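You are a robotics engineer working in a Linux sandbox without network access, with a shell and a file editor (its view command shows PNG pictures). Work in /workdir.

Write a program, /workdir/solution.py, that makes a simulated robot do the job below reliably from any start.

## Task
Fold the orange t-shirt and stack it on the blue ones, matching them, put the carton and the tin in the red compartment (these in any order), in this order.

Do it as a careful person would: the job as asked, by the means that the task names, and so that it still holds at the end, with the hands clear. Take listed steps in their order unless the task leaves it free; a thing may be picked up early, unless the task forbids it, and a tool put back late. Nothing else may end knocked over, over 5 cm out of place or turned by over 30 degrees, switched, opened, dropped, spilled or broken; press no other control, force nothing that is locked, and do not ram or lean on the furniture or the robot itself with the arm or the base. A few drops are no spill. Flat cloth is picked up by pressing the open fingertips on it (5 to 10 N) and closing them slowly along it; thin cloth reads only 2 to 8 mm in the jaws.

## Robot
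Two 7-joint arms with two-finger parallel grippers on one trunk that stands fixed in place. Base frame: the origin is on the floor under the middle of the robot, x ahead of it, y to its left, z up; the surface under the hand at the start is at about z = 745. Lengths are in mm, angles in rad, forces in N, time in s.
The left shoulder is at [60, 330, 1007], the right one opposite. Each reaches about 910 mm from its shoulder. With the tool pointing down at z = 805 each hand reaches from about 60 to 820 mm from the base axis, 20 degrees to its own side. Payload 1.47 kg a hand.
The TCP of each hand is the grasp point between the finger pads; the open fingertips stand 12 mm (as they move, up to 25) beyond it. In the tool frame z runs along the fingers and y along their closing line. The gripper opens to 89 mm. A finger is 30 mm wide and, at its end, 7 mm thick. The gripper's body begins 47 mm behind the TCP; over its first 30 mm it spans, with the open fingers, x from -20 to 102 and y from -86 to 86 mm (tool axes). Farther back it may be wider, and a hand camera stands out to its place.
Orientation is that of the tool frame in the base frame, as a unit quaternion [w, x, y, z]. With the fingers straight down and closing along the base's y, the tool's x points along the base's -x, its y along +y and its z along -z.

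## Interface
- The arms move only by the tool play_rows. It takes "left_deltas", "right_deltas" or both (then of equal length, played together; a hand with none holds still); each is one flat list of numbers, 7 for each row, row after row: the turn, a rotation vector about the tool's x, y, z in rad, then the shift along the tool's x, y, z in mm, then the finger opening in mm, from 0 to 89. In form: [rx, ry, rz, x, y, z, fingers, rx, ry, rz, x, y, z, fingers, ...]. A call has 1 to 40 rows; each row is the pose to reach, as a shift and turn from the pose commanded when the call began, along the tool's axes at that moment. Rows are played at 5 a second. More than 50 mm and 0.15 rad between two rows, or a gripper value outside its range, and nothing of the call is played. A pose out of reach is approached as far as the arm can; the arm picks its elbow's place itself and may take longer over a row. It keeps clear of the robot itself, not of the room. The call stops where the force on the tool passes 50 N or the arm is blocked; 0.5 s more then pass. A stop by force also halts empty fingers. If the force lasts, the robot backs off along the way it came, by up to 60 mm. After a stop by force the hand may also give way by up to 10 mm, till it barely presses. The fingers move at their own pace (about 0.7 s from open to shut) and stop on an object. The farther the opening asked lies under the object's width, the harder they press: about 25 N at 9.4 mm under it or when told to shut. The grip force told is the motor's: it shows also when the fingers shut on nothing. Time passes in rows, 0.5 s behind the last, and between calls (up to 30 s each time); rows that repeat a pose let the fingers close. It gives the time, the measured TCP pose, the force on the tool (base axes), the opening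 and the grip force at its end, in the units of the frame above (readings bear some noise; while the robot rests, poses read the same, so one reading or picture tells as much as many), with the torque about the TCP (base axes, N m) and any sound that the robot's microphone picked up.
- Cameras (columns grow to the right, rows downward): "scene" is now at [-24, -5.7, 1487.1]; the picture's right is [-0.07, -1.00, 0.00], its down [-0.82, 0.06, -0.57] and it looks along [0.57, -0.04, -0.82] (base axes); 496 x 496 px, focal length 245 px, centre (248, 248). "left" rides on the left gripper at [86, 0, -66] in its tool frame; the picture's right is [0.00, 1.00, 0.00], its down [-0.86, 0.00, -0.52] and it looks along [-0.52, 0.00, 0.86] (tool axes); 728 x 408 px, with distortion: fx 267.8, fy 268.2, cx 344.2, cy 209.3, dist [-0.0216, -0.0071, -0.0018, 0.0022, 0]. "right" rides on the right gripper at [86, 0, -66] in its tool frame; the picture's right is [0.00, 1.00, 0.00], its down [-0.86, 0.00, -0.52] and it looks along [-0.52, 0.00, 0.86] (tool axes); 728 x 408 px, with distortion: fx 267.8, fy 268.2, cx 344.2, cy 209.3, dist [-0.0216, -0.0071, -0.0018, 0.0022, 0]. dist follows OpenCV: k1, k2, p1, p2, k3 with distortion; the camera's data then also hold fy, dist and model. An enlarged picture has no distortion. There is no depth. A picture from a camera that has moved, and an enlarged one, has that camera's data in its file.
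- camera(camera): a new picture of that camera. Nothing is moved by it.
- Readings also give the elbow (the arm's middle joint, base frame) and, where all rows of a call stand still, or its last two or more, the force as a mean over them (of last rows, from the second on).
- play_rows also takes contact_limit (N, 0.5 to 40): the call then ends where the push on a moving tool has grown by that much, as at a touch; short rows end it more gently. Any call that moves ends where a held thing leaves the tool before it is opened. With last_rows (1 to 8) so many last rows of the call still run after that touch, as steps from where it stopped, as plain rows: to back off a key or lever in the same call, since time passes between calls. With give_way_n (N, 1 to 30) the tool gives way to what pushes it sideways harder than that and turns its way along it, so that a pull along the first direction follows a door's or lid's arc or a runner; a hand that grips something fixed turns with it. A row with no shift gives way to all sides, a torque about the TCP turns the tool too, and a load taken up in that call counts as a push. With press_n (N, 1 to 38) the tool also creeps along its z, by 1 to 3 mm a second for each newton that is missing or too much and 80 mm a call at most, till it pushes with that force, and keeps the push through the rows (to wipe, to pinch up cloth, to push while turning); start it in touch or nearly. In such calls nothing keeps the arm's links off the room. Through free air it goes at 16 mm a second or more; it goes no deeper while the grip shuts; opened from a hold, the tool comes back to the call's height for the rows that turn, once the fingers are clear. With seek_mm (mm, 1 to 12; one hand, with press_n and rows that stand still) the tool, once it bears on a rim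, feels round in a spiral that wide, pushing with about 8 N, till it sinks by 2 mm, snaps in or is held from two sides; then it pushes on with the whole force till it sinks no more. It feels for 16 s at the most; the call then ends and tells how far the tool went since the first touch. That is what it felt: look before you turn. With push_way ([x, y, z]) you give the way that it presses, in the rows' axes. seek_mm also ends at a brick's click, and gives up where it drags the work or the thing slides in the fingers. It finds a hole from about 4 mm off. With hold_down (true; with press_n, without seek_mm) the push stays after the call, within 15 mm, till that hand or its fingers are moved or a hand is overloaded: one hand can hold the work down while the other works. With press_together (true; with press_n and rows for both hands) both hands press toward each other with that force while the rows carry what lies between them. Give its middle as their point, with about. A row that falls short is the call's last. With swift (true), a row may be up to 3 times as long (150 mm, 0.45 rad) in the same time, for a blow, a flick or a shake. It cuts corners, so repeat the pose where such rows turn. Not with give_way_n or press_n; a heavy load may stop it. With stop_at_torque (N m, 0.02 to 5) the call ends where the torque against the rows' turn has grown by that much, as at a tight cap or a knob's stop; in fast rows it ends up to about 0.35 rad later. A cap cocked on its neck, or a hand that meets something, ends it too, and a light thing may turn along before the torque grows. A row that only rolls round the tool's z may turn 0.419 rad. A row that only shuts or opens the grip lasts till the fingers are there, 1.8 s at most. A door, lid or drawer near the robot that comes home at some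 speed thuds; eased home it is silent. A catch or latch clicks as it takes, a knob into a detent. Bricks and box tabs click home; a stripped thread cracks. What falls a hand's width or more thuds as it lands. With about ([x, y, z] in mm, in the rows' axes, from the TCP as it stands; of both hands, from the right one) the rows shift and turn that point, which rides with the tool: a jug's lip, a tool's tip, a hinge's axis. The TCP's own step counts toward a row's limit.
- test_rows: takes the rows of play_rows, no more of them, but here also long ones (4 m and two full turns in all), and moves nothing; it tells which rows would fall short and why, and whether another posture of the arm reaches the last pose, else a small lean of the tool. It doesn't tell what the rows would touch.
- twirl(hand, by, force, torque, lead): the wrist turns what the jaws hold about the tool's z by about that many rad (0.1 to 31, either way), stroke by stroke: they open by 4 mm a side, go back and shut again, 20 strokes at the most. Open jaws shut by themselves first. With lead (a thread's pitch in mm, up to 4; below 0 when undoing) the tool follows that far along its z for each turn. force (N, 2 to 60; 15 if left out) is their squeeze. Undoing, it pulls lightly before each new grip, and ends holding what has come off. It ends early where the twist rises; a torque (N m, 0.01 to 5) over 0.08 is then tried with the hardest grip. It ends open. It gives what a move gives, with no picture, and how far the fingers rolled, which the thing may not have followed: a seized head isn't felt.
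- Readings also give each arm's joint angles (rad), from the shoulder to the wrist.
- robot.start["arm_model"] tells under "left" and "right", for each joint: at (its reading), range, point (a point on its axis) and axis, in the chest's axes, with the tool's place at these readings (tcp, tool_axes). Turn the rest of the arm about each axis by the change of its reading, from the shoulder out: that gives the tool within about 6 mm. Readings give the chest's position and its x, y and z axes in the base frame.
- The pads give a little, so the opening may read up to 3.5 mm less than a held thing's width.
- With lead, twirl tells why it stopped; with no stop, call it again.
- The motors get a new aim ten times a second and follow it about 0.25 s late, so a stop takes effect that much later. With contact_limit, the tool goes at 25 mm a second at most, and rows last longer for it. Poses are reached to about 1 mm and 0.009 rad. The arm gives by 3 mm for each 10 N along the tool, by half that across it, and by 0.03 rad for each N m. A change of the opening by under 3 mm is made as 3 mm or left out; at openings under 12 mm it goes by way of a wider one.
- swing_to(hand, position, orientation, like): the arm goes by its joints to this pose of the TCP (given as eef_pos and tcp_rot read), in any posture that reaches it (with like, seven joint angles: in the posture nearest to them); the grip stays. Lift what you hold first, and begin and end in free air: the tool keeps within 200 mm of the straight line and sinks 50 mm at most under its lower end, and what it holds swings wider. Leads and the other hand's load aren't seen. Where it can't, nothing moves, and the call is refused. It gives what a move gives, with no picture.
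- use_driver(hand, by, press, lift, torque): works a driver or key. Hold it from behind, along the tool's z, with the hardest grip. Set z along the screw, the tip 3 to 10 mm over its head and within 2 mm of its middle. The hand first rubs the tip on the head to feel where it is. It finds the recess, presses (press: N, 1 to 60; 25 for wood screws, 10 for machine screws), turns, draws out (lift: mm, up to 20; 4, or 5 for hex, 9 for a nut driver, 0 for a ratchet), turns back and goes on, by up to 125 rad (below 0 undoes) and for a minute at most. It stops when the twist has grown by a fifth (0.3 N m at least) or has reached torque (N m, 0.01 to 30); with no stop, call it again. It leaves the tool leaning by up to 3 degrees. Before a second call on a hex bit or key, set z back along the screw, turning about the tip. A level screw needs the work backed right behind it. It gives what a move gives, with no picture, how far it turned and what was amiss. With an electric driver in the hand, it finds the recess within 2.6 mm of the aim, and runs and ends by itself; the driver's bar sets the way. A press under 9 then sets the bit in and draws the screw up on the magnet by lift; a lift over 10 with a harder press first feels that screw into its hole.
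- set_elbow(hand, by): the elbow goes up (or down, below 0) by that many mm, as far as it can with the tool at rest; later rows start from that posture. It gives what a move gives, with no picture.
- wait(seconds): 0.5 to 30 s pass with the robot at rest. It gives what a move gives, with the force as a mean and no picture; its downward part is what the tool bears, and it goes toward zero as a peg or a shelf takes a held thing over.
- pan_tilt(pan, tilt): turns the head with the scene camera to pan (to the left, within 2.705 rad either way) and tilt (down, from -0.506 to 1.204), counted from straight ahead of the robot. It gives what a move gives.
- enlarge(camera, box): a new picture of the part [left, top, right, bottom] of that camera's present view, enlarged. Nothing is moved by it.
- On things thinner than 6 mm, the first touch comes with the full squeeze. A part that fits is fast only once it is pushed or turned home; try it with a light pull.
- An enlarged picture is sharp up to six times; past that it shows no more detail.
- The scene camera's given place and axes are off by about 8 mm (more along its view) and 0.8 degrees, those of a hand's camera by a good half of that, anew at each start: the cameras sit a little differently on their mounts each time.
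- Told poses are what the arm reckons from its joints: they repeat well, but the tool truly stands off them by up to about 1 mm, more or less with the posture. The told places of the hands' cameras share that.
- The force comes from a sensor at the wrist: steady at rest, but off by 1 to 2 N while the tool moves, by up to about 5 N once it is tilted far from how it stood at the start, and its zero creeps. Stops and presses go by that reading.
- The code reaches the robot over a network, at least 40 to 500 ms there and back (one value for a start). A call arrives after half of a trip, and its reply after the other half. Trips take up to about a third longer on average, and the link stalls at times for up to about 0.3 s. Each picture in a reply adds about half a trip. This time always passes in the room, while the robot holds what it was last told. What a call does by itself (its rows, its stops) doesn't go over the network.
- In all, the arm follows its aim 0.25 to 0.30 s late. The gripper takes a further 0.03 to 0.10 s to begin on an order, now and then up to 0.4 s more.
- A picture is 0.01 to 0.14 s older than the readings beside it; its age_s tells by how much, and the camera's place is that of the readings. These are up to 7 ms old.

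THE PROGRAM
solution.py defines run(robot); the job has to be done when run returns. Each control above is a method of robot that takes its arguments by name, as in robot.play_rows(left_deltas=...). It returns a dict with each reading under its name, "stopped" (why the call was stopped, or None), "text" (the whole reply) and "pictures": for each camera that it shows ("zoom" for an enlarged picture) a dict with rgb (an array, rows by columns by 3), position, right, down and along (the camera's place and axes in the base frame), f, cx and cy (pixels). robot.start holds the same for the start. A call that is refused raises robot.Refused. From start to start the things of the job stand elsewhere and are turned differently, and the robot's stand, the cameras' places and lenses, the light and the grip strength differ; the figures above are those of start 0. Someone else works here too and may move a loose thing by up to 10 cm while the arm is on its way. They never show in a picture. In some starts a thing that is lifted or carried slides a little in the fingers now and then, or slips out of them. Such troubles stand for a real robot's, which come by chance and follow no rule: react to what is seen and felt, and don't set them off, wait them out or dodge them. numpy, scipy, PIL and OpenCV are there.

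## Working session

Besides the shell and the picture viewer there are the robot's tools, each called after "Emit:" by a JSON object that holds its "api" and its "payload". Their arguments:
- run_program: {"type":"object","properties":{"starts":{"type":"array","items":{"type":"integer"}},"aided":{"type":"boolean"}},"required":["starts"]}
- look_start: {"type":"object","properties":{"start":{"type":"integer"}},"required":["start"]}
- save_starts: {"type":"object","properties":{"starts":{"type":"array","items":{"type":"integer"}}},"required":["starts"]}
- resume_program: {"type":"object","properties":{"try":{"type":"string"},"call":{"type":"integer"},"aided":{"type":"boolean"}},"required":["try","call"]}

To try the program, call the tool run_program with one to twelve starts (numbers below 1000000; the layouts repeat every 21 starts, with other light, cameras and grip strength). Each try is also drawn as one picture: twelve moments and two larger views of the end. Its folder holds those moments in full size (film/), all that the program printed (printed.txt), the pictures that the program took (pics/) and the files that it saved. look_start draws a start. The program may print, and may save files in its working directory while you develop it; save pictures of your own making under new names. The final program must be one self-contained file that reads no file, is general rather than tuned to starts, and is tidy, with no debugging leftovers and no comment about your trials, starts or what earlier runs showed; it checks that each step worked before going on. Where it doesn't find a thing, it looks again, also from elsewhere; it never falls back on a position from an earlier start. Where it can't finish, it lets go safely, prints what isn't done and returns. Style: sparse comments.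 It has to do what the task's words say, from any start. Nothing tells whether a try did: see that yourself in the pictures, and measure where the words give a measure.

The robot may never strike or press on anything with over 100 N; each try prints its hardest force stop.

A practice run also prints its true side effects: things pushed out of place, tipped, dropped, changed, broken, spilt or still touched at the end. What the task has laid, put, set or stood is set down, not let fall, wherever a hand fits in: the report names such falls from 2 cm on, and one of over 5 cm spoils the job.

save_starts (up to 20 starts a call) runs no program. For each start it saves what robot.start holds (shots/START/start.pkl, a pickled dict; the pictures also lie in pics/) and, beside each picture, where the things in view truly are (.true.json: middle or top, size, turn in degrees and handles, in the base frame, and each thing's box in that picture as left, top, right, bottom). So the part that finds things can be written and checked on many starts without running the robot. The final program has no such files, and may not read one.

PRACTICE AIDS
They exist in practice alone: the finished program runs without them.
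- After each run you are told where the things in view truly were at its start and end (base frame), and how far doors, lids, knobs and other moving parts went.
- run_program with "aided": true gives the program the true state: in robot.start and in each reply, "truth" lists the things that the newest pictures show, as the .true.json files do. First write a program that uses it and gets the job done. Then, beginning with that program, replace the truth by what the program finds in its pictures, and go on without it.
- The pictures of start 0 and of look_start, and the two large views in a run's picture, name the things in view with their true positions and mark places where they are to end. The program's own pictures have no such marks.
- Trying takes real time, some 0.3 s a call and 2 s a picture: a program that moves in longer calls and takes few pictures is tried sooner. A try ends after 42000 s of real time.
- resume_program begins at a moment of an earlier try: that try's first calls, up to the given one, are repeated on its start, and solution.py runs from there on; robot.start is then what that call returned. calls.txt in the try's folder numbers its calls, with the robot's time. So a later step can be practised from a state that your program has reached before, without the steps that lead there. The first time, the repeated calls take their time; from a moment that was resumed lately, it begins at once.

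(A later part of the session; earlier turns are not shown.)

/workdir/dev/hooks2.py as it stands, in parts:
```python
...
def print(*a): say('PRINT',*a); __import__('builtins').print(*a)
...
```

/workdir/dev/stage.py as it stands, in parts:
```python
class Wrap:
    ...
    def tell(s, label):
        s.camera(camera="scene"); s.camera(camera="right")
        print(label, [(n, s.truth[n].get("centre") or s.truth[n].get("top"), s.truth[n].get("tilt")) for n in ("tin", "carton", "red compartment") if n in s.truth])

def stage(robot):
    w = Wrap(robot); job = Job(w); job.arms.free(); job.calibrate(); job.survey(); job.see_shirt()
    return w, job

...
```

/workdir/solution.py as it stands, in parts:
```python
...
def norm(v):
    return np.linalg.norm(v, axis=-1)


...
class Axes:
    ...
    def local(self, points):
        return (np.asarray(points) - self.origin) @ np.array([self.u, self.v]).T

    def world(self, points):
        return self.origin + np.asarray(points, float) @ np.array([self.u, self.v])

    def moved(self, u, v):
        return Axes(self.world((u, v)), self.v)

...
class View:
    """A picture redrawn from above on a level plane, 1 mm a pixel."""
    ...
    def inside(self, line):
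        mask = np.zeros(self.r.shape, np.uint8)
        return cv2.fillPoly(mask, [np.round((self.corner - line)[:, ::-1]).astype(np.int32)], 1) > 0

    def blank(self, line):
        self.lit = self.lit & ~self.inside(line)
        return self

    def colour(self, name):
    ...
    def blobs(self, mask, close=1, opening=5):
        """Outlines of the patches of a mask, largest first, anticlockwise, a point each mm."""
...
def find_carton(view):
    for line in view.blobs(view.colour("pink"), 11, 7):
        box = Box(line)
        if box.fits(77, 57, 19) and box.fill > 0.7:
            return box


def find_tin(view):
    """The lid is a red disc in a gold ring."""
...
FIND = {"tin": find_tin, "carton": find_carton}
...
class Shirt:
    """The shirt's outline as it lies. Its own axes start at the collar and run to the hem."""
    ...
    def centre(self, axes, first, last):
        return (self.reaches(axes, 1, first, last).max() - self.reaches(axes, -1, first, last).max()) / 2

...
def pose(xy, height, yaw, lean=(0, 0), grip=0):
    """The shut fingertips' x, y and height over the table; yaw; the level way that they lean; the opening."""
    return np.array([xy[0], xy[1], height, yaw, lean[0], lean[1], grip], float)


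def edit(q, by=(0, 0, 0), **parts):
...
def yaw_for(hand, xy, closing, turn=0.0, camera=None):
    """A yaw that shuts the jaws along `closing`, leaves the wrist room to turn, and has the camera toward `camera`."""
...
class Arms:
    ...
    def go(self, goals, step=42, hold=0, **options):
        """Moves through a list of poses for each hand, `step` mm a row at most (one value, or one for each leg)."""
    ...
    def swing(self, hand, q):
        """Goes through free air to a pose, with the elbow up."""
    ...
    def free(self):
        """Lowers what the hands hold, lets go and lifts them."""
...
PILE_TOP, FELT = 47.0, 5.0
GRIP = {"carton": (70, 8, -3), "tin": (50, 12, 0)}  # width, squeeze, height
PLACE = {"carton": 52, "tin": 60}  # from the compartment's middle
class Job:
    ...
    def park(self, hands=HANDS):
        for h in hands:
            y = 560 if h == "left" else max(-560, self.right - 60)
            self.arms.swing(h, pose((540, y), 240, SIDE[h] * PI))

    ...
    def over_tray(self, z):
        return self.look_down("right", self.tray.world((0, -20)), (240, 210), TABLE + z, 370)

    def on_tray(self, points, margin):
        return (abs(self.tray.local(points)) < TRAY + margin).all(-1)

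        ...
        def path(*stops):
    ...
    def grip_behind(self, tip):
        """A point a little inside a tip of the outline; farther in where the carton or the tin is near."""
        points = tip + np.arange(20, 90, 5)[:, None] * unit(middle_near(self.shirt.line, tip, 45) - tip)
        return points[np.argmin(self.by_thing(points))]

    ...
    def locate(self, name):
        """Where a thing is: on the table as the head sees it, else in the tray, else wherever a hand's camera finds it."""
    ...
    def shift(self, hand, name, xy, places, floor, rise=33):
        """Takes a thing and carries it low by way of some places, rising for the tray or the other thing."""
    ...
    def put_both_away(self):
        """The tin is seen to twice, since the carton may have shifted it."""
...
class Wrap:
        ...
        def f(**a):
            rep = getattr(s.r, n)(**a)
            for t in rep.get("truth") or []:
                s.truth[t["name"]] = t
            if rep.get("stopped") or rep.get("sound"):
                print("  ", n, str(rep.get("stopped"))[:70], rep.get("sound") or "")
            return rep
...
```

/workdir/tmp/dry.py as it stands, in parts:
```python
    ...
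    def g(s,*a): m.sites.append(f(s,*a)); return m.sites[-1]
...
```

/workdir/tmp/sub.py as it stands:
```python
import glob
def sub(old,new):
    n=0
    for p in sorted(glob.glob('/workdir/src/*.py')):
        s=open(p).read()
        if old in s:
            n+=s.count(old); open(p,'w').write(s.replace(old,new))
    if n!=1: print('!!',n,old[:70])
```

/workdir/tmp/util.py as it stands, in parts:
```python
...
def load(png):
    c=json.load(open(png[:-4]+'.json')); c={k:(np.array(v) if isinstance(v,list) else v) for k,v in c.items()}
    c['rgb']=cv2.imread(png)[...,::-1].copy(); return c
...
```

Emit:
{"api": "resume_program", "payload": {"try": "025_start224", "call": 1, "aided": true}}

```text
start 224: the program ran to its end; ended at 647 s after 332 calls; force stops 0; side effects: none; picture: runs/030_start224/film.png
truly, at the start (base frame, mm): orange t-shirt middle [713.0, 245.0, 777.0], its own corners (two of the hem, then the upper outer ends) [[633.0, 248.0, 746.0], [707.0, 249.0, 746.0], [753.0, 142.0, 746.0], [665.0, 327.0, 746.0]], the middle of its top edge [794.0, 214.0, 750.0], 20% lying open; carton middle [460.0, 168.0, 757.0], turned 36.0 degrees; red compartment top [614.0, -529.0, 750.0], turned -89.0 degrees; tin middle [350.0, 233.0, 758.0], turned -106.0 degrees
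truly, at the end (base frame, mm): orange t-shirt middle [713.0, 245.0, 777.0], its own corners (two of the hem, then the upper outer ends) [[633.0, 248.0, 746.0], [707.0, 249.0, 746.0], [753.0, 142.0, 746.0], [665.0, 327.0, 746.0]], the middle of its top edge [794.0, 214.0, 750.0], 20% lying open; carton middle [614.0, -486.0, 762.0], turned 90.0 degrees; red compartment top [615.0, -533.0, 750.0], turned -90.0 degrees; tin middle [614.0, -597.0, 763.0], turned -58.0 degrees; folded blue t-shirt middle [435.0, -534.0, 781.0], turned -90.0 degrees; gift tray middle [481.0, -534.0, 756.0], turned -90.0 degrees; folded blue t-shirt middle [440.0, -535.0, 760.0], turned -90.0 degrees
   play_rows stopped in row 10 (left hand): the force on the tool changed by as muc 
   play_rows stopped in row 9 (left hand): the force on the tool changed by as much 
staged [('tin', [436.0, -77.0, 770.0], 87), ('carton', [460.0, 168.0, 757.0], 0), ('red compartment', [614.0, -529.0, 750.0], None)]
located [444.62521362 -84.52502441] None
after [('tin', [440.0, -121.0, 758.0], 0), ('carton', [460.0, 168.0, 757.0], 0), ('red compartment', [614.0, -529.0, 750.0], None)]
   play_rows stopped in row 4 (left hand): the force on the tool changed by as much 
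   play_rows stopped in row 8 (left hand): the force on the tool changed by as much 
staged [('tin', [549.0, -7.0, 770.0], 87), ('carton', [460.0, 168.0, 757.0], 0), ('red compartment', [614.0, -529.0, 750.0], None)]
located [539.51806641  -3.74222183] None
after [('tin', [588.0, -34.0, 758.0], 0), ('carton', [460.0, 168.0, 757.0], 0), ('red compartment', [614.0, -529.0, 750.0], None)]
   play_rows stopped in row 4 (left hand): the force on the tool changed by as much 
   play_rows stopped in row 8 (left hand): the force on the tool changed by as much 
staged [('tin', [465.0, -74.0, 770.0], 87), ('carton', [460.0, 168.0, 757.0], 0), ('red compartment', [614.0, -529.0, 750.0], None)]
located [475.29119873 -81.11550903] None
after [('tin', [485.0, -111.0, 758.0], 0), ('carton', [460.0, 168.0, 757.0], 0), ('red compartment', [614.0, -529.0, 750.0], None)]
   play_rows stopped in row 9 (right hand): the force on the tool changed by as muc 
tin in middle [('tin', [604.0, -524.0, 763.0], 0), ('carton', [460.0, 168.0, 757.0], 0), ('red compartment', [614.0, -529.0, 750.0], None)]
   play_rows stopped in row 11 (right hand): the force on the tool changed by as mu 
   play_rows stopped in row 9 (right hand): the force on the tool changed by as muc 
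tin put [('tin', [614.0, -597.0, 763.0], 0), ('carton', [460.0, 168.0, 757.0], 0), ('red compartment', [615.0, -533.0, 750.0], None)]
   play_rows stopped in row 4 (left hand): the force on the tool changed by as much 
   play_rows stopped in row 9 (right hand): the force on the tool changed by as muc 
end [('tin', [614.0, -597.0, 763.0], 0), ('carton', [614.0, -486.0, 762.0], 0), ('red compartment', [615.0, -533.0, 750.0], None)]
{'carton': np.float64(49.14537262817425), 'tin': np.float64(-61.52311020775856)}
```

```bash
cd /workdir/tmp && python - <<'E'
from sub import sub
sub('''    def put_away(self, name):''','''    def lies_flat(self, xy):
        """Whether the shut fingertips get down to just over a flat-lying thing's top without a touch."""
        arms, q = self.arms, pose(xy, FELT + 30, yaw_for("right", xy, self.tray.v, camera=(1, 1)))
        arms.swing("right", edit(q, height=150))
        arms.go({"right": edit(q, height=70)}, hold=2)
        touch = arms.go({"right": q}, step=4, contact_limit=3)
        arms.go({"right": edit(q, height=170)})
        return not touch

    def put_away(self, name):''')
sub('''                if abs(v) < 18 and abs(u) + GRIP[name][0] / 2 < 127 and abs(u - other) > (58 if other else 36):
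''','''                inside = abs(v) < 19 and abs(u) + GRIP[name][0] / 2 < 129 and abs(u - other) > (58 if other else 36)
                if inside and (abs(u - place) < 25 or self.lies_flat(box.centre)):
''')
E
cd .. && cat > dev/s1.py <<'E'

def run(robot):
    w, job = stage(robot)
    felt = job.tray.moved(0, 133)
    flat = Job.lies_flat
    def spy(s, xy): r = flat(s, xy); print("lies_flat", felt.local(xy).round(), r); return r
    Job.lies_flat = spy
    for name, u in (("tin", 107), ("carton", 100)):
        job.shift("left", name, job.locate(name), [np.array([470., -120])], 0)
        job.shift("right", name, job.locate(name), felt.world([(215, -20), (200, 0), (u, 0)]), FELT + 17); job.park(); w.tell(name + " leaning")
        job.put_away(name); job.park(); w.tell(name + " put")
    job.put_away("tin"); job.park(); w.tell("end"); print(job.put)
E
cat src/*.py dev/stage.py dev/s1.py > solution.py && python -m py_compile solution.py
```

```text
(no output)
```

Emit:
{"api": "resume_program", "payload": {"try": "025_start224", "call": 1, "aided": true}}

```text
start 224: the program ran to its end; ended at 402 s after 215 calls; force stops 0; side effects: none; picture: runs/031_start224/film.png
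truly, at the start (base frame, mm): orange t-shirt middle [713.0, 245.0, 777.0], its own corners (two of the hem, then the upper outer ends) [[633.0, 248.0, 746.0], [707.0, 249.0, 746.0], [753.0, 142.0, 746.0], [665.0, 327.0, 746.0]], the middle of its top edge [794.0, 214.0, 750.0], 20% lying open; carton middle [460.0, 168.0, 757.0], turned 36.0 degrees; red compartment top [614.0, -529.0, 750.0], turned -89.0 degrees; tin middle [350.0, 233.0, 758.0], turned -106.0 degrees
truly, at the end (base frame, mm): orange t-shirt middle [713.0, 245.0, 777.0], its own corners (two of the hem, then the upper outer ends) [[633.0, 248.0, 746.0], [707.0, 249.0, 746.0], [753.0, 142.0, 746.0], [665.0, 327.0, 746.0]], the middle of its top edge [794.0, 214.0, 750.0], 20% lying open; carton middle [613.0, -481.0, 762.0], turned 90.0 degrees; red compartment top [614.0, -529.0, 750.0], turned -89.0 degrees; tin middle [614.0, -593.0, 763.0], turned -44.0 degrees; folded blue t-shirt middle [434.0, -531.0, 781.0], turned -89.0 degrees; gift tray middle [480.0, -531.0, 756.0], turned -89.0 degrees; folded blue t-shirt middle [440.0, -532.0, 760.0], turned -89.0 degrees
   play_rows stopped in row 10 (left hand): the force on the tool changed by as muc 
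   play_rows stopped in row 2 (right hand): the force on the tool changed by as muc 
   play_rows stopped in row 2 (right hand): the force on the tool changed by as muc 
   play_rows stopped in row 3 (right hand): the force on the tool changed by as muc 
   play_rows stopped in row 3 (right hand): the force on the tool changed by as muc 
tin leaning [('tin', [614.0, -425.0, 772.0], 25), ('carton', [460.0, 168.0, 757.0], 0), ('red compartment', [614.0, -529.0, 750.0], None)]
   play_rows stopped in row 8 (right hand): the force on the tool changed by as muc 
lies_flat [98.  4.] False
   play_rows stopped in row 16 (right hand): the force on the tool changed by as mu 
   play_rows stopped in row 11 (right hand): the force on the tool changed by as mu 
   play_rows stopped in row 9 (right hand): the force on the tool changed by as muc 
tin put [('tin', [614.0, -593.0, 763.0], 0), ('carton', [460.0, 168.0, 757.0], 0), ('red compartment', [614.0, -529.0, 750.0], None)]
   play_rows stopped in row 2 (left hand): the force on the tool changed by as much 
   play_rows stopped in row 3 (left hand): the force on the tool changed by as much 
   play_rows stopped in row 3 (left hand): the force on the tool changed by as much 
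   play_rows stopped in row 2 (left hand): the force on the tool changed by as much 
   play_rows stopped in row 5 (right hand): the force on the tool changed by as muc 
carton leaning [('tin', [614.0, -593.0, 763.0], 0), ('carton', [611.0, -432.0, 771.0], 16), ('red compartment', [614.0, -529.0, 750.0], None)]
   play_rows stopped in row 17 (right hand): the force on the tool changed by as mu 
   play_rows stopped in row 11 (right hand): the force on the tool changed by as mu 
   play_rows stopped in row 9 (right hand): the force on the tool changed by as muc 
carton put [('tin', [614.0, -593.0, 763.0], 0), ('carton', [613.0, -481.0, 762.0], 0), ('red compartment', [614.0, -529.0, 750.0], None)]
end [('tin', [614.0, -593.0, 763.0], 0), ('carton', [613.0, -481.0, 762.0], 0), ('red compartment', [614.0, -529.0, 750.0], None)]
{'carton': np.float64(49.78683399609491), 'tin': np.float64(-61.89755993478633)}
```

```bash
cd /workdir && cat > dev/s2.py <<'E'

def run(robot):
    w, job = stage(robot)
    flat = Job.lies_flat
    def spy(s, xy): r = flat(s, xy); print("lies_flat", s.tray.moved(0, 133).local(xy).round(), r); return r
    Job.lies_flat = spy
    job.put_both_away(); job.park(); print(job.put)
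E
cat src/*.py dev/stage.py dev/s2.py > solution.py && python -m py_compile solution.py
```

```text
(no output)
```

Emit:
{"api": "resume_program", "payload": {"try": "025_start224", "call": 152}}

```text
start 224: the program ran to its end; ended at 599 s after 98 calls; force stops 0; side effects: none; picture: runs/032_start224/film.png
truly, at the start (base frame, mm): orange t-shirt middle [713.0, 245.0, 777.0], its own corners (two of the hem, then the upper outer ends) [[633.0, 248.0, 746.0], [707.0, 249.0, 746.0], [753.0, 142.0, 746.0], [665.0, 327.0, 746.0]], the middle of its top edge [794.0, 214.0, 750.0], 20% lying open; carton middle [460.0, 168.0, 757.0], turned 36.0 degrees; red compartment top [614.0, -529.0, 750.0], turned -89.0 degrees; tin middle [350.0, 233.0, 758.0], turned -106.0 degrees
truly, at the end (base frame, mm): orange t-shirt middle [426.0, -543.0, 804.0], its own corners (two of the hem, then the upper outer ends) [[496.0, -534.0, 810.0], [517.0, -601.0, 802.0], [484.0, -523.0, 806.0], [478.0, -591.0, 805.0]], the middle of its top edge [525.0, -538.0, 793.0], 27% lying open; carton middle [613.0, -589.0, 762.0], turned 89.0 degrees; red compartment top [615.0, -534.0, 750.0], turned -90.0 degrees; tin middle [601.0, -487.0, 763.0], turned -62.0 degrees; folded blue t-shirt middle [435.0, -534.0, 781.0], turned -90.0 degrees; gift tray middle [481.0, -534.0, 756.0], turned -90.0 degrees; folded blue t-shirt middle [440.0, -535.0, 760.0], turned -90.0 degrees
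lies_flat [89.  2.] True
   play_rows stopped in row 3 (left hand): the force on the tool changed by as much 
   play_rows stopped in row 11 (right hand): the force on the tool changed by as mu 
{'carton': np.float64(-53.42018832719138), 'tin': np.float64(48.73681323528449)}
```

```bash
cd /workdir && cat src/*.py > solution.py && cd tmp && python - <<'E'
import glob,numpy as np,sys
sys.path.insert(0,'..')
import solution as S
from util import *
for p in sorted(glob.glob('../runs/032_start224/pics/*_zoom.png')):
    c=load(p)
    if c['position'][2]>1400 or c['position'][1]>-400: continue
    v=S.View(c,c['position'][:2],(240,210),776); t=S.find_tin(v); k=S.find_carton(v)
    print(p.split('/')[-1][:3],c['position'].round().tolist(),'tin',t and t.centre.round(),'carton',k and k.centre.round())
E
cd .. && awk 'length>130' solution.py | wc -l; python -m pyflakes solution.py 2>&1 | head; sed -n '/# ---- the carton and the tin/,$p' solution.py
```

```text
221 [462.0, -546.0, 1226.0] tin [ 616. -450.] carton None
226 [616.0, -552.0, 1116.0] tin [ 616. -448.] carton None
229 [462.0, -545.0, 1226.0] tin [ 616. -450.] carton None
233 [618.0, -446.0, 1026.0] tin [ 615. -449.] carton None
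257 [460.0, -536.0, 1226.0] tin [ 601. -491.] carton None
276 [614.0, -538.0, 1116.0] tin [ 601. -489.] carton [ 611. -591.]
279 [460.0, -536.0, 1226.0] tin [ 601. -491.] carton [ 609. -593.]
282 [613.0, -593.0, 1027.0] tin [ 602. -488.] carton [ 613. -591.]
287 [614.0, -538.0, 1116.0] tin [ 600. -489.] carton [ 612. -591.]
290 [460.0, -536.0, 1226.0] tin [ 602. -491.] carton [ 609. -593.]
293 [601.0, -488.0, 1027.0] tin [ 600. -490.] carton [ 612. -590.]
0
python3.13: No module named pyflakes
    # ---- the carton and the tin

    def close_view(self, hand, xy, height=170):
        return self.look_down(hand, xy, (150, 190), TABLE + 26, height).blank(self.shirt.line)

    def from_above(self, hand, name, xy):
        looks = (FIND[name](self.close_view(hand, xy + aside)) for aside in ((0, 0), (0, -60), (0, 60), (60, 0)))
        return next(filter(None, looks), None)

    def tip_back(self, hand, xy):
        """If the tin stands on its edge, tips it onto its bottom by a rising push on its lid."""
        box = find_tin_on_edge(self.close_view(hand, xy))
        box = box and find_tin_on_edge(self.close_view(hand, box.centre))
        if box and box.short < 36 and not self.on_tray(box.centre, 50):
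            xy, way = box.centre, heading(wrap(box.yaw + PI / 2, PI))
            view = self.close_view(hand, xy + 100 * way)
            if (view.colour("reddish") & view.inside(xy + rectangle(22, 22))).sum() < 60:
                way = -way
            path = [pose(xy + out * way, height, yaw_for(hand, xy, way))
                    for out, height in ((38, 150), (38, 90), (38, 18), (26, 18), (-4, 46), (-18, 47), (-18, 170))]
            self.arms.swing(hand, path[0])
            self.arms.go({hand: path[1:]}, step=(12, 20, 6, 5, 5, 40))

    def locate(self, name):
        """Where a thing is: on the table as the head sees it, else in the tray, else wherever a hand's camera finds it."""
        seen = self.see_things()
        if name in seen:
            return seen[name]
        places = [("right", self.tray.world(p)) for p in ((0, 134), (60, 134), (260, 60))]
        for hand, xy in places + [("left", (x, y)) for y in (0, 300) for x in (380, 600)]:
            view = self.close_view(hand, xy, 260)
            if box := FIND[name](view) or name == "tin" and find_tin_on_edge(view):
                return box.centre
        raise Trouble("the %s is not in sight" % name)

    def home_in(self, hand, name, xy):
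        """The pose of the open jaws over a thing, once two looks agree on its place; or None."""
        box = self.from_above(hand, name, xy)
        if box is None and name == "tin":
            self.tip_back(hand, xy)
        for _ in range(4):
            if box is None or self.on_tray(box.centre, 62):
                return None
            closing, beside = heading(box.yaw), self.things.get("carton", box.centre + 999) - box.centre
            if name == "tin":
                closing = left_of(unit(beside)) if norm(beside) < 130 else self.tray.u
            turn = wrap(angle(self.tray.u) - angle(closing), PI)
            q = pose(box.centre, 45, yaw_for(hand, box.centre, closing, turn, camera=(1, 0)), grip=89)
            self.arms.go({hand: q}, hold=1)
            box = FIND[name](self.glance(hand, q[:2], (70, 70), TABLE + 25)) or self.from_above(hand, name, q[:2])
            if box:
                # The side that faces the camera widens the outline.
                box.centre += heading(q[3]) * max(0, box.short - 51) / 2
                if norm(box.centre - q[:2]) < 8:
                    return edit(q, xy=box.centre)

    def set_down(self, hand, rest):
        """Lowers the held thing till it touches. If that is well above the height `rest`, it is tried a little aside."""
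        arms, above = self.arms, self.arms.q[hand]
        for aside in (0, 9, -9, 0):
            q = edit(above, by=(*aside * self.tray.v, 0))
            arms.go({hand: [edit(arms.q[hand], height=q[2]), q]})
            arms.go({hand: edit(q, height=rest - 7)}, step=4, contact_limit=4)
            if arms.q[hand][2] < rest + 6:
                return

    def bring(self, hand, size, path, rest):
        """Shuts the jaws to the path's opening and, if they hold a thing of this size, carries it along and sets it down."""
        arms = self.arms
        arms.go({hand: edit(arms.q[hand], grip=path[0][6])}, hold=5)
        if size - 6 < arms.width(hand) < size + 2:
            arms.go({hand: path}, step=30)
            if arms.width(hand) > size - 6:
                self.set_down(hand, rest)

    def release(self, hand, size):
        q = edit(self.arms.q[hand], grip=min(89, max(size, self.arms.width(hand)) + 16))
        self.arms.go({hand: [q, q, q, edit(q, by=(0, 0, 35)), edit(q, height=170)]}, step=(40, 40, 40, 20, 46))

    def shift(self, hand, name, xy, places, floor, rise=33):
        """Takes a thing and carries it low by way of some places, rising for the tray or the other thing."""
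        arms, (size, squeeze, low) = self.arms, GRIP[name]
        q = self.home_in(hand, name, xy)
        if q is None:
            return
        arms.go({hand: edit(q, height=40)})
        if not arms.go({hand: edit(q, height=low)}, step=8, contact_limit=5):
            way, yaw = np.linspace(q[:2], places[0], 30), q[3] + wrap(angle(self.tray.v) - q[3], PI)
            blocked = any(norm(way - p).min() < 95 for other, p in self.things.items() if other != name)
            q = edit(q, height=low + (33 if blocked else 7), grip=size - squeeze)
            path = [edit(q, xy=p, height=low + rise if i else q[2], yaw=yaw) for i, p in enumerate(places)]
            self.bring(hand, size, [q] + path, low + floor)
        self.release(hand, size)
        self.things.pop(name, None)

    def take_out(self, name, box):
        """Brings a thing that lies badly in or by the tray out onto the table. The jaws shut along the nearest rim."""
        arms, size = self.arms, 50
        closing = self.tray.u if abs(self.tray.local(box.centre)[0]) < 75 else self.tray.v
        if name == "carton":
            closing = heading(angle(closing) + wrap(box.yaw - angle(closing), PI / 2))
            size = 70 if abs(closing @ heading(box.yaw)) > 0.5 else 50
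        q = pose(box.centre, 55, yaw_for("right", box.centre, closing, camera=(1, 1)), grip=size + 19)
        arms.swing("right", edit(q, height=150))
        arms.go({"right": q})
        if arms.go({"right": edit(q, height=0)}, step=3, contact_limit=3):
            arms.go({"right": edit(arms.q["right"], by=(0, 0, 5))})
        low = arms.q["right"][2]
        q = edit(q, height=low + 31, grip=size - GRIP[name][1])
        self.bring("right", size, [q, edit(q, xy=self.tray.world((235, 133)))], low - FELT)
        self.release("right", size)

    def lies_flat(self, xy):
        """Whether the shut fingertips get down to just over a flat-lying thing's top without a touch."""
        arms, q = self.arms, pose(xy, FELT + 30, yaw_for("right", xy, self.tray.v, camera=(1, 1)))
        arms.swing("right", edit(q, height=150))
        arms.go({"right": edit(q, height=70)}, hold=2)
        touch = arms.go({"right": q}, step=4, contact_limit=3)
        arms.go({"right": edit(q, height=170)})
        return not touch

    def put_away(self, name):
        """Puts a thing in the half of the red compartment that the other leaves free."""
        self.put.pop(name, None)
        other = sum(self.put.values())
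        place = PLACE[name] * (1 if other < 0 else -1)
        for _ in range(10):
            xy = self.locate(name)
            if not self.on_tray(xy, 140) and (distance("right", xy) > 600 or xy[1] > 110):
                halfway = np.array([max(470, self.near + 130), max(-120, self.tray.origin[1] + 270)])
                self.shift("left", name, xy, [halfway], 0)
                continue
            self.find_tray(self.over_tray(7))
            need(self.tray.origin[1] > self.right - 130, "the tray has come too near the wall")
            felt = self.tray.moved(0, 133)
            if not self.on_tray(xy, 78):
                self.shift("right", name, xy, felt.world([(215, -20), (200, 0), (place, 0)]), FELT, 42 if other > 0 else 33)
            elif box := self.from_above("right", name, xy):
                u, v = felt.local(box.centre)
                inside = abs(v) < 19 and abs(u) + GRIP[name][0] / 2 < 129 and abs(u - other) > (58 if other else 36)
                if inside and (abs(u - place) < 25 or self.lies_flat(box.centre)):
                    self.put[name] = u
                    return
                self.take_out(name, box)
        raise Trouble("the %s does not get into the red compartment" % name)

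    def put_both_away(self):
        """The tin is seen to twice, since the carton may have shifted it."""
        self.see_stacked()
        for name in ("tin", "carton", "tin"):
            try:
                self.put_away(name)
            except self.failures as trouble:
                print("Leaving the %s:" % name, trouble)
                self.arms.free()


def run(robot):
    job, stacked = Job(robot), False
    try:
        job.calibrate()
        job.survey()
        job.fold_and_stack()
        stacked = True
        job.return_tray()
        job.put_both_away()
        job.park()
    except job.failures as trouble:
        print("Stopped:", trouble)
        for step in (job.arms.free, job.return_tray, job.park):
            with suppress(*job.failures):
                step()
    if not stacked:
        print("Not done: folding and stacking the t-shirt.")
    for name in sorted(GRIP.keys() - job.put.keys()):
        print("Not done: putting the %s in the red compartment." % name)
    if job.tray_moved():
        print("Not done: putting the tray back in its place.")
```

```bash
cd /workdir/tmp && python - <<'E'
from sub import sub
sub('''    def put_away(self, name):
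        """Puts a thing in the half of the red compartment that the other leaves free."""
        self.put.pop(name, None)
        other = sum(self.put.values())
        place = PLACE[name] * (1 if other < 0 else -1)
''','''    def other_place(self):
        """Where along the compartment the thing that is already in it lies now; 0 if there is none."""
        for name in self.put:
            if box := FIND[name](self.over_tray(FELT + 25).blank(self.shirt.line)):
                self.put[name] = self.tray.local(box.centre)[0]
        return sum(self.put.values())

    def put_away(self, name):
        """Puts a thing in the half of the red compartment that the other leaves free."""
        self.put.pop(name, None)
''')
sub('''            felt = self.tray.moved(0, 133)
            if not self.on_tray(xy, 78):
''','''            felt, other, outside = self.tray.moved(0, 133), self.other_place(), not self.on_tray(xy, 78)
            place = PLACE[name] * (1 if other < 0 else -1)
            if outside and self.put and abs(other) < 30:
                self.put_away(*self.put)
            elif outside:
''')
E
cd .. && cat > dev/s2.py <<'E'

def run(robot):
    w, job = stage(robot)
    op = Job.other_place
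    def spy(s): r = op(s); print("other", dict(s.put)); return r
    Job.other_place = spy
    job.put_both_away(); job.park(); print(job.put)
E
cat src/*.py dev/stage.py dev/s2.py > solution.py && python -m py_compile solution.py
```

```text
(no output)
```

Emit:
{"api": "resume_program", "payload": {"try": "025_start224", "call": 152}}

```text
start 224: the program ran to its end; ended at 610 s after 107 calls; force stops 0; side effects: none; picture: runs/033_start224/film.png
truly, at the start (base frame, mm): orange t-shirt middle [713.0, 245.0, 777.0], its own corners (two of the hem, then the upper outer ends) [[633.0, 248.0, 746.0], [707.0, 249.0, 746.0], [753.0, 142.0, 746.0], [665.0, 327.0, 746.0]], the middle of its top edge [794.0, 214.0, 750.0], 20% lying open; carton middle [460.0, 168.0, 757.0], turned 36.0 degrees; red compartment top [614.0, -529.0, 750.0], turned -89.0 degrees; tin middle [350.0, 233.0, 758.0], turned -106.0 degrees
truly, at the end (base frame, mm): orange t-shirt middle [426.0, -543.0, 804.0], its own corners (two of the hem, then the upper outer ends) [[496.0, -534.0, 810.0], [517.0, -601.0, 802.0], [484.0, -523.0, 806.0], [478.0, -591.0, 805.0]], the middle of its top edge [525.0, -538.0, 793.0], 27% lying open; carton middle [613.0, -590.0, 762.0], turned 89.0 degrees; red compartment top [615.0, -534.0, 750.0], turned -90.0 degrees; tin middle [601.0, -487.0, 763.0], turned -62.0 degrees; folded blue t-shirt middle [435.0, -534.0, 781.0], turned -90.0 degrees; gift tray middle [481.0, -534.0, 756.0], turned -90.0 degrees; folded blue t-shirt middle [440.0, -535.0, 760.0], turned -90.0 degrees
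other {}
   play_rows stopped in row 4 (left hand): the force on the tool changed by as much 
other {'tin': np.float64(47.53848166706914)}
   play_rows stopped in row 11 (right hand): the force on the tool changed by as mu 
other {'tin': np.float64(47.50856434794245)}
other {'carton': np.float64(-55.57366962535101)}
{'carton': np.float64(-55.57366962535101), 'tin': np.float64(47.710937620630496)}
```

```bash
cd /workdir && cat src/*.py dev/hooks2.py > solution.py && cd tmp && (python dry.py 0,3,11 2>&1 | cut -c1-500); cd .. && cat src/*.py > solution.py && awk 'length>130' solution.py | wc -l && python -m py_compile solution.py && cp solution.py dev/tidy_5.py && cd tmp && python - <<'E'
# the cuff that lay against the tin: where is it gripped now?
import sys; sys.path.insert(0,'..')
import solution as S, numpy as np
from util import load
c=load('../runs/025_start234/pics/664_zoom.png'); v=S.View(c,(480,-80),(270,330),748); j=S.Job.__new__(S.Job)
j.shirt=S.Shirt(v,v.blobs(v.colour('orange'))[0]); v=S.View(c,(480,-80),(270,330),768,v.white)
tip=j.shirt.line[S.norm(j.shirt.line-(274,117)).argmin()]
for th in ({},{n:f(v).centre for n,f in S.FIND.items()}):
    j.things=th; g=j.grip_behind(tip); print(g.round(),[round(S.norm(g-f(v).centre)) for f in S.FIND.values()],j.shirt.view.inside(j.shirt.line)[tuple((j.shirt.view.corner-g).astype(int))])
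E
```

```text
0 240.4 [] - | -/- | -/- | .00,.02/- c176 | -/- | .00,.26/.00,.26 c153 | .00,.24/.00,.24 c168 [(64, 145), (82, 133)] [] 
3 239.2 [] .06,.13 | -/- | -/- | .00,.02/- c182 | -/- | .00,.26/.00,.26 c151 | .00,.24/.00,.24 c168 [(82, 131)] [] 
11 238.6 [] - | -/- | -/- | .03,.20/- | -/- | .00,.26/.00,.26 c164 | .00,.24/.00,.24 c168 [] [] 
0
[291. 103.] [55, 87] True
[314.  84.] [73, 76] True
```

Emit:
{"api": "run_program", "payload": {"starts": [245,255,253,250,241,243,252,247,284,235,249,251], "aided": false}}

```text
start 245: the program ran to its end; ended at 646 s after 364 calls; force stops 0; side effects: none; picture: runs/034_start245/film.png
truly, at the start (base frame, mm): orange t-shirt middle [713.0, 245.0, 777.0], its own corners (two of the hem, then the upper outer ends) [[633.0, 248.0, 746.0], [707.0, 249.0, 746.0], [753.0, 142.0, 746.0], [665.0, 327.0, 746.0]], the middle of its top edge [794.0, 214.0, 750.0], 20% lying open; carton middle [460.0, 168.0, 757.0], turned 36.0 degrees; red compartment top [614.0, -529.0, 750.0], turned -89.0 degrees; tin middle [350.0, 233.0, 758.0], turned -106.0 degrees
truly, at the end (base frame, mm): orange t-shirt middle [431.0, -501.0, 804.0], its own corners (two of the hem, then the upper outer ends) [[497.0, -502.0, 800.0], [505.0, -545.0, 799.0], [480.0, -463.0, 804.0], [497.0, -547.0, 807.0]], the middle of its top edge [546.0, -492.0, 793.0], 29% lying open; carton middle [465.0, -119.0, 757.0], turned 88.0 degrees; red compartment top [618.0, -517.0, 750.0], turned -90.0 degrees; tin middle [611.0, -564.0, 763.0], turned -78.0 degrees; folded blue t-shirt middle [438.0, -517.0, 781.0], turned -90.0 degrees; gift tray middle [484.0, -517.0, 756.0], turned -90.0 degrees; folded blue t-shirt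 middle [444.0, -518.0, 760.0], turned -90.0 degrees
Leaving the carton: the carton does not get into the red compartment
Not done: putting the carton in the red compartment.
Not done: putting the tray back in its place.

start 255: the program ran to its end; ended at 763 s after 341 calls; force stops 0; side effects: none; picture: runs/034_start255/film.png
truly, at the start (base frame, mm): orange t-shirt middle [693.0, 149.0, 777.0], its own corners (two of the hem, then the upper outer ends) [[618.0, 123.0, 746.0], [686.0, 150.0, 746.0], [767.0, 66.0, 746.0], [620.0, 208.0, 746.0]], the middle of its top edge [780.0, 149.0, 750.0], 20% lying open; carton middle [381.0, 123.0, 757.0], turned -125.0 degrees; red compartment top [566.0, -590.0, 750.0], turned -94.0 degrees; tin middle [294.0, 145.0, 758.0], turned -98.0 degrees
truly, at the end (base frame, mm): orange t-shirt middle [375.0, -583.0, 805.0], its own corners (two of the hem, then the upper outer ends) [[442.0, -594.0, 798.0], [442.0, -618.0, 802.0], [392.0, -596.0, 803.0], [424.0, -627.0, 814.0]], the middle of its top edge [477.0, -583.0, 793.0], 26% lying open; carton middle [561.0, -544.0, 762.0], turned -95.0 degrees; red compartment top [566.0, -593.0, 750.0], turned -95.0 degrees; tin middle [555.0, -656.0, 763.0], turned -86.0 degrees; folded blue t-shirt middle [387.0, -579.0, 781.0], turned -94.0 degrees; gift tray middle [432.0, -582.0, 756.0], turned -95.0 degrees; folded blue t-shirt middle [391.0, -584.0, 760.0], turned -94.0 degrees
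Starting over with the t-shirt: the second side is not folded neatly

start 253: the program ran to its end; ended at 541 s after 233 calls; force stops 0; side effects: none; picture: runs/034_start253/film.png
truly, at the start (base frame, mm): orange t-shirt middle [584.0, 223.0, 777.0], its own corners (two of the hem, then the upper outer ends) [[509.0, 196.0, 746.0], [577.0, 224.0, 746.0], [660.0, 143.0, 746.0], [509.0, 281.0, 746.0]], the middle of its top edge [671.0, 226.0, 750.0], 21% lying open; carton middle [408.0, 127.0, 757.0], turned 75.0 degrees; red compartment top [576.0, -590.0, 750.0], turned -96.0 degrees; tin middle [277.0, 171.0, 758.0], turned -82.0 degrees
truly, at the end (base frame, mm): orange t-shirt middle [404.0, -557.0, 805.0], its own corners (two of the hem, then the upper outer ends) [[488.0, -533.0, 800.0], [482.0, -599.0, 800.0], [418.0, -570.0, 796.0], [456.0, -608.0, 812.0]], the middle of its top edge [505.0, -565.0, 793.0], 27% lying open; carton middle [580.0, -518.0, 762.0], turned 85.0 degrees; red compartment top [580.0, -580.0, 750.0], turned -95.0 degrees; tin middle [573.0, -629.0, 763.0], turned -68.0 degrees; folded blue t-shirt middle [401.0, -563.0, 781.0], turned -95.0 degrees; gift tray middle [447.0, -567.0, 756.0], turned -95.0 degrees; folded blue t-shirt middle [405.0, -568.0, 760.0], turned -95.0 degrees

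start 250: the program ran to its end; ended at 410 s after 205 calls; force stops 0; side effects: none; picture: runs/034_start250/film.png
truly, at the start (base frame, mm): orange t-shirt middle [733.0, 57.0, 777.0], its own corners (two of the hem, then the upper outer ends) [[659.0, 87.0, 746.0], [728.0, 63.0, 746.0], [736.0, -53.0, 746.0], [715.0, 151.0, 746.0]], the middle of its top edge [799.0, 2.0, 750.0], 21% lying open; carton middle [431.0, 101.0, 757.0], turned 16.0 degrees; red compartment top [634.0, -632.0, 750.0], turned -92.0 degrees; tin middle [340.0, 67.0, 758.0], turned -93.0 degrees
truly, at the end (base frame, mm): orange t-shirt middle [439.0, -641.0, 806.0], its own corners (two of the hem, then the upper outer ends) [[511.0, -630.0, 804.0], [507.0, -667.0, 800.0], [453.0, -696.0, 800.0], [498.0, -691.0, 817.0]], the middle of its top edge [544.0, -645.0, 793.0], 26% lying open; carton middle [628.0, -593.0, 762.0], turned 88.0 degrees; red compartment top [632.0, -640.0, 750.0], turned -92.0 degrees; tin middle [627.0, -706.0, 763.0], turned -120.0 degrees; folded blue t-shirt middle [452.0, -634.0, 781.0], turned -92.0 degrees; gift tray middle [498.0, -635.0, 756.0], turned -92.0 degrees; folded blue t-shirt middle [457.0, -636.0, 760.0], turned -92.0 degrees

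start 241: the program ran to its end; ended at 426 s after 226 calls; force stops 0; side effects: none; picture: runs/034_start241/film.png
truly, at the start (base frame, mm): orange t-shirt middle [668.0, 290.0, 777.0], its own corners (two of the hem, then the upper outer ends) [[592.0, 314.0, 746.0], [663.0, 295.0, 746.0], [679.0, 180.0, 746.0], [644.0, 381.0, 746.0]], the middle of its top edge [739.0, 239.0, 750.0], 21% lying open; carton middle [408.0, 244.0, 757.0], turned -95.0 degrees; red compartment top [557.0, -475.0, 750.0], turned -90.0 degrees; tin middle [325.0, 260.0, 758.0], turned -56.0 degrees
truly, at the end (base frame, mm): orange t-shirt middle [374.0, -480.0, 804.0], its own corners (two of the hem, then the upper outer ends) [[437.0, -465.0, 800.0], [451.0, -515.0, 800.0], [420.0, -476.0, 804.0], [436.0, -525.0, 807.0]], the middle of its top edge [483.0, -468.0, 793.0], 28% lying open; carton middle [555.0, -424.0, 762.0], turned -90.0 degrees; red compartment top [559.0, -476.0, 750.0], turned -90.0 degrees; tin middle [556.0, -536.0, 763.0], turned -44.0 degrees; folded blue t-shirt middle [379.0, -476.0, 781.0], turned -90.0 degrees; gift tray middle [425.0, -476.0, 756.0], turned -90.0 degrees; folded blue t-shirt middle [384.0, -477.0, 760.0], turned -90.0 degrees

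start 243: the program ran to its end; ended at 473 s after 228 calls; force stops 0; side effects: none; picture: runs/034_start243/film.png
truly, at the start (base frame, mm): orange t-shirt middle [691.0, 278.0, 777.0], its own corners (two of the hem, then the upper outer ends) [[613.0, 298.0, 746.0], [685.0, 284.0, 746.0], [708.0, 169.0, 746.0], [661.0, 368.0, 746.0]], the middle of its top edge [764.0, 232.0, 750.0], 20% lying open; carton middle [375.0, 287.0, 757.0], turned 76.0 degrees; red compartment top [577.0, -465.0, 750.0], turned -85.0 degrees; tin middle [285.0, 275.0, 758.0], turned -125.0 degrees
truly, at the end (base frame, mm): orange t-shirt middle [386.0, -487.0, 805.0], its own corners (two of the hem, then the upper outer ends) [[469.0, -467.0, 807.0], [469.0, -489.0, 802.0], [396.0, -491.0, 797.0], [446.0, -539.0, 811.0]], the middle of its top edge [492.0, -471.0, 795.0], 26% lying open; carton middle [576.0, -414.0, 762.0], turned 96.0 degrees; red compartment top [579.0, -466.0, 750.0], turned -84.0 degrees; tin middle [588.0, -526.0, 763.0], turned -127.0 degrees; folded blue t-shirt middle [400.0, -483.0, 781.0], turned -84.0 degrees; gift tray middle [446.0, -479.0, 756.0], turned -84.0 degrees; folded blue t-shirt middle [407.0, -480.0, 760.0], turned -84.0 degrees

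start 252: the program ran to its end; ended at 600 s after 276 calls; force stops 0; side effects: none; picture: runs/034_start252/film.png
truly, at the start (base frame, mm): orange t-shirt middle [657.0, 272.0, 777.0], its own corners (two of the hem, then the upper outer ends) [[578.0, 278.0, 746.0], [651.0, 276.0, 746.0], [693.0, 167.0, 746.0], [613.0, 356.0, 746.0]], the middle of its top edge [737.0, 238.0, 750.0], 21% lying open; carton middle [389.0, 164.0, 757.0], turned 0.0 degrees; red compartment top [561.0, -519.0, 750.0], turned -86.0 degrees; tin middle [281.0, 200.0, 758.0], turned -113.0 degrees; folded blue t-shirt middle [382.0, -530.0, 781.0], turned -86.0 degrees
truly, at the end (base frame, mm): orange t-shirt middle [377.0, -541.0, 805.0], its own corners (two of the hem, then the upper outer ends) [[432.0, -528.0, 808.0], [456.0, -575.0, 800.0], [389.0, -548.0, 805.0], [433.0, -583.0, 809.0]], the middle of its top edge [482.0, -535.0, 793.0], 27% lying open; carton middle [550.0, -471.0, 762.0], turned -87.0 degrees; red compartment top [565.0, -521.0, 750.0], turned -87.0 degrees; tin middle [559.0, -583.0, 763.0], turned -94.0 degrees; folded blue t-shirt middle [385.0, -531.0, 781.0], turned -87.0 degrees; gift tray middle [431.0, -528.0, 756.0], turned -87.0 degrees; folded blue t-shirt middle [392.0, -529.0, 760.0], turned -87.0 degrees

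start 247: the program ran to its end; ended at 437 s after 228 calls; force stops 0; side effects: none; picture: runs/034_start247/film.png
truly, at the start (base frame, mm): orange t-shirt middle [729.0, 184.0, 777.0], its own corners (two of the hem, then the upper outer ends) [[655.0, 153.0, 746.0], [721.0, 185.0, 746.0], [809.0, 108.0, 746.0], [651.0, 238.0, 746.0]], the middle of its top edge [815.0, 191.0, 750.0], 21% lying open; carton middle [525.0, 166.0, 757.0], turned -166.0 degrees; red compartment top [670.0, -550.0, 750.0], turned -79.0 degrees; tin middle [420.0, 148.0, 758.0], turned -101.0 degrees
truly, at the end (base frame, mm): orange t-shirt middle [485.0, -579.0, 805.0], its own corners (two of the hem, then the upper outer ends) [[545.0, -569.0, 807.0], [559.0, -596.0, 799.0], [497.0, -613.0, 807.0], [554.0, -607.0, 814.0]], the middle of its top edge [593.0, -558.0, 793.0], 27% lying open; carton middle [654.0, -491.0, 762.0], turned -80.0 degrees; red compartment top [670.0, -547.0, 750.0], turned -80.0 degrees; tin middle [674.0, -602.0, 763.0], turned -103.0 degrees; folded blue t-shirt middle [492.0, -579.0, 781.0], turned -80.0 degrees; folded blue t-shirt middle [499.0, -574.0, 760.0], turned -80.0 degrees; gift tray middle [538.0, -571.0, 756.0], turned -80.0 degrees

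start 284: the program ran to its end; ended at 484 s after 228 calls; force stops 0; side effects: none; picture: runs/034_start284/film.png
truly, at the start (base frame, mm): orange t-shirt middle [628.0, 411.0, 777.0], its own corners (two of the hem, then the upper outer ends) [[551.0, 431.0, 746.0], [622.0, 416.0, 746.0], [645.0, 302.0, 746.0], [599.0, 501.0, 746.0]], the middle of its top edge [701.0, 364.0, 750.0], 20% lying open; carton middle [382.0, 339.0, 757.0], turned 6.0 degrees; red compartment top [573.0, -365.0, 750.0], turned -86.0 degrees; tin middle [295.0, 352.0, 758.0], turned -58.0 degrees
truly, at the end (base frame, mm): orange t-shirt middle [396.0, -393.0, 805.0], its own corners (two of the hem, then the upper outer ends) [[472.0, -374.0, 800.0], [479.0, -419.0, 799.0], [410.0, -411.0, 807.0], [449.0, -439.0, 810.0]], the middle of its top edge [502.0, -392.0, 793.0], 26% lying open; carton middle [565.0, -323.0, 762.0], turned 94.0 degrees; red compartment top [576.0, -370.0, 750.0], turned -86.0 degrees; tin middle [576.0, -436.0, 763.0], turned -41.0 degrees; folded blue t-shirt middle [396.0, -382.0, 781.0], turned -86.0 degrees; gift tray middle [442.0, -379.0, 756.0], turned -86.0 degrees; folded blue t-shirt middle [403.0, -380.0, 760.0], turned -86.0 degrees

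start 235: the program ran to its end; ended at 543 s after 252 calls; force stops 0; side effects: none; picture: runs/034_start235/film.png
truly, at the start (base frame, mm): orange t-shirt middle [694.0, 265.0, 777.0], its own corners (two of the hem, then the upper outer ends) [[615.0, 261.0, 746.0], [687.0, 268.0, 746.0], [743.0, 165.0, 746.0], [639.0, 342.0, 746.0]], the middle of its top edge [778.0, 241.0, 750.0], 21% lying open; carton middle [505.0, 175.0, 757.0], turned 158.0 degrees; red compartment top [670.0, -536.0, 750.0], turned -92.0 degrees; tin middle [372.0, 223.0, 758.0], turned -80.0 degrees
truly, at the end (base frame, mm): orange t-shirt middle [480.0, -548.0, 806.0], its own corners (two of the hem, then the upper outer ends) [[545.0, -515.0, 810.0], [567.0, -616.0, 798.0], [513.0, -542.0, 799.0], [520.0, -597.0, 810.0]], the middle of its top edge [576.0, -546.0, 793.0], 27% lying open; carton middle [662.0, -493.0, 762.0], turned 89.0 degrees; red compartment top [670.0, -541.0, 750.0], turned -92.0 degrees; tin middle [662.0, -606.0, 763.0], turned -81.0 degrees; folded blue t-shirt middle [490.0, -536.0, 781.0], turned -92.0 degrees; folded blue t-shirt middle [495.0, -538.0, 760.0], turned -92.0 degrees; gift tray middle [536.0, -537.0, 756.0], turned -92.0 degrees

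start 249: the program ran to its end; ended at 502 s after 230 calls; force stops 0; side effects: none; picture: runs/034_start249/film.png
truly, at the start (base frame, mm): orange t-shirt middle [700.0, 229.0, 777.0], its own corners (two of the hem, then the upper outer ends) [[622.0, 243.0, 746.0], [694.0, 234.0, 746.0], [724.0, 121.0, 746.0], [665.0, 317.0, 746.0]], the middle of its top edge [776.0, 187.0, 750.0], 21% lying open; carton middle [465.0, 156.0, 757.0], turned -142.0 degrees; red compartment top [623.0, -516.0, 750.0], turned -87.0 degrees; tin middle [339.0, 189.0, 758.0], turned -102.0 degrees; folded blue t-shirt middle [444.0, -526.0, 781.0], turned -87.0 degrees; folded blue t-shirt middle [451.0, -524.0, 760.0], turned -87.0 degrees; gift tray middle [490.0, -523.0, 756.0], turned -87.0 degrees
truly, at the end (base frame, mm): orange t-shirt middle [432.0, -531.0, 806.0], its own corners (two of the hem, then the upper outer ends) [[490.0, -516.0, 814.0], [491.0, -542.0, 799.0], [444.0, -542.0, 809.0], [485.0, -575.0, 808.0]], the middle of its top edge [537.0, -530.0, 793.0], 25% lying open; carton middle [619.0, -467.0, 762.0], turned -88.0 degrees; red compartment top [624.0, -517.0, 750.0], turned -88.0 degrees; tin middle [624.0, -579.0, 763.0], turned -101.0 degrees; folded blue t-shirt middle [444.0, -525.0, 781.0], turned -88.0 degrees; gift tray middle [490.0, -523.0, 756.0], turned -88.0 degrees; folded blue t-shirt middle [451.0, -524.0, 760.0], turned -88.0 degrees

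start 251: the program ran to its end; ended at 456 s after 233 calls; force stops 0; side effects: none; picture: runs/034_start251/film.png
truly, at the start (base frame, mm): orange t-shirt middle [746.0, 222.0, 777.0], its own corners (two of the hem, then the upper outer ends) [[667.0, 218.0, 746.0], [739.0, 225.0, 746.0], [794.0, 122.0, 746.0], [692.0, 299.0, 746.0]], the middle of its top edge [830.0, 198.0, 750.0], 21% lying open; carton middle [486.0, 191.0, 757.0], turned -122.0 degrees; red compartment top [607.0, -525.0, 750.0], turned -90.0 degrees; tin middle [326.0, 217.0, 758.0], turned -65.0 degrees
truly, at the end (base frame, mm): orange t-shirt middle [416.0, -514.0, 805.0], its own corners (two of the hem, then the upper outer ends) [[485.0, -502.0, 812.0], [491.0, -550.0, 801.0], [423.0, -512.0, 797.0], [474.0, -567.0, 807.0]], the middle of its top edge [523.0, -512.0, 799.0], 26% lying open; carton middle [603.0, -459.0, 762.0], turned -89.0 degrees; red compartment top [610.0, -518.0, 750.0], turned -90.0 degrees; tin middle [606.0, -571.0, 763.0], turned -62.0 degrees; folded blue t-shirt middle [430.0, -519.0, 781.0], turned -90.0 degrees; gift tray middle [476.0, -519.0, 756.0], turned -90.0 degrees; folded blue t-shirt middle [436.0, -519.0, 760.0], turned -90.0 degrees
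```

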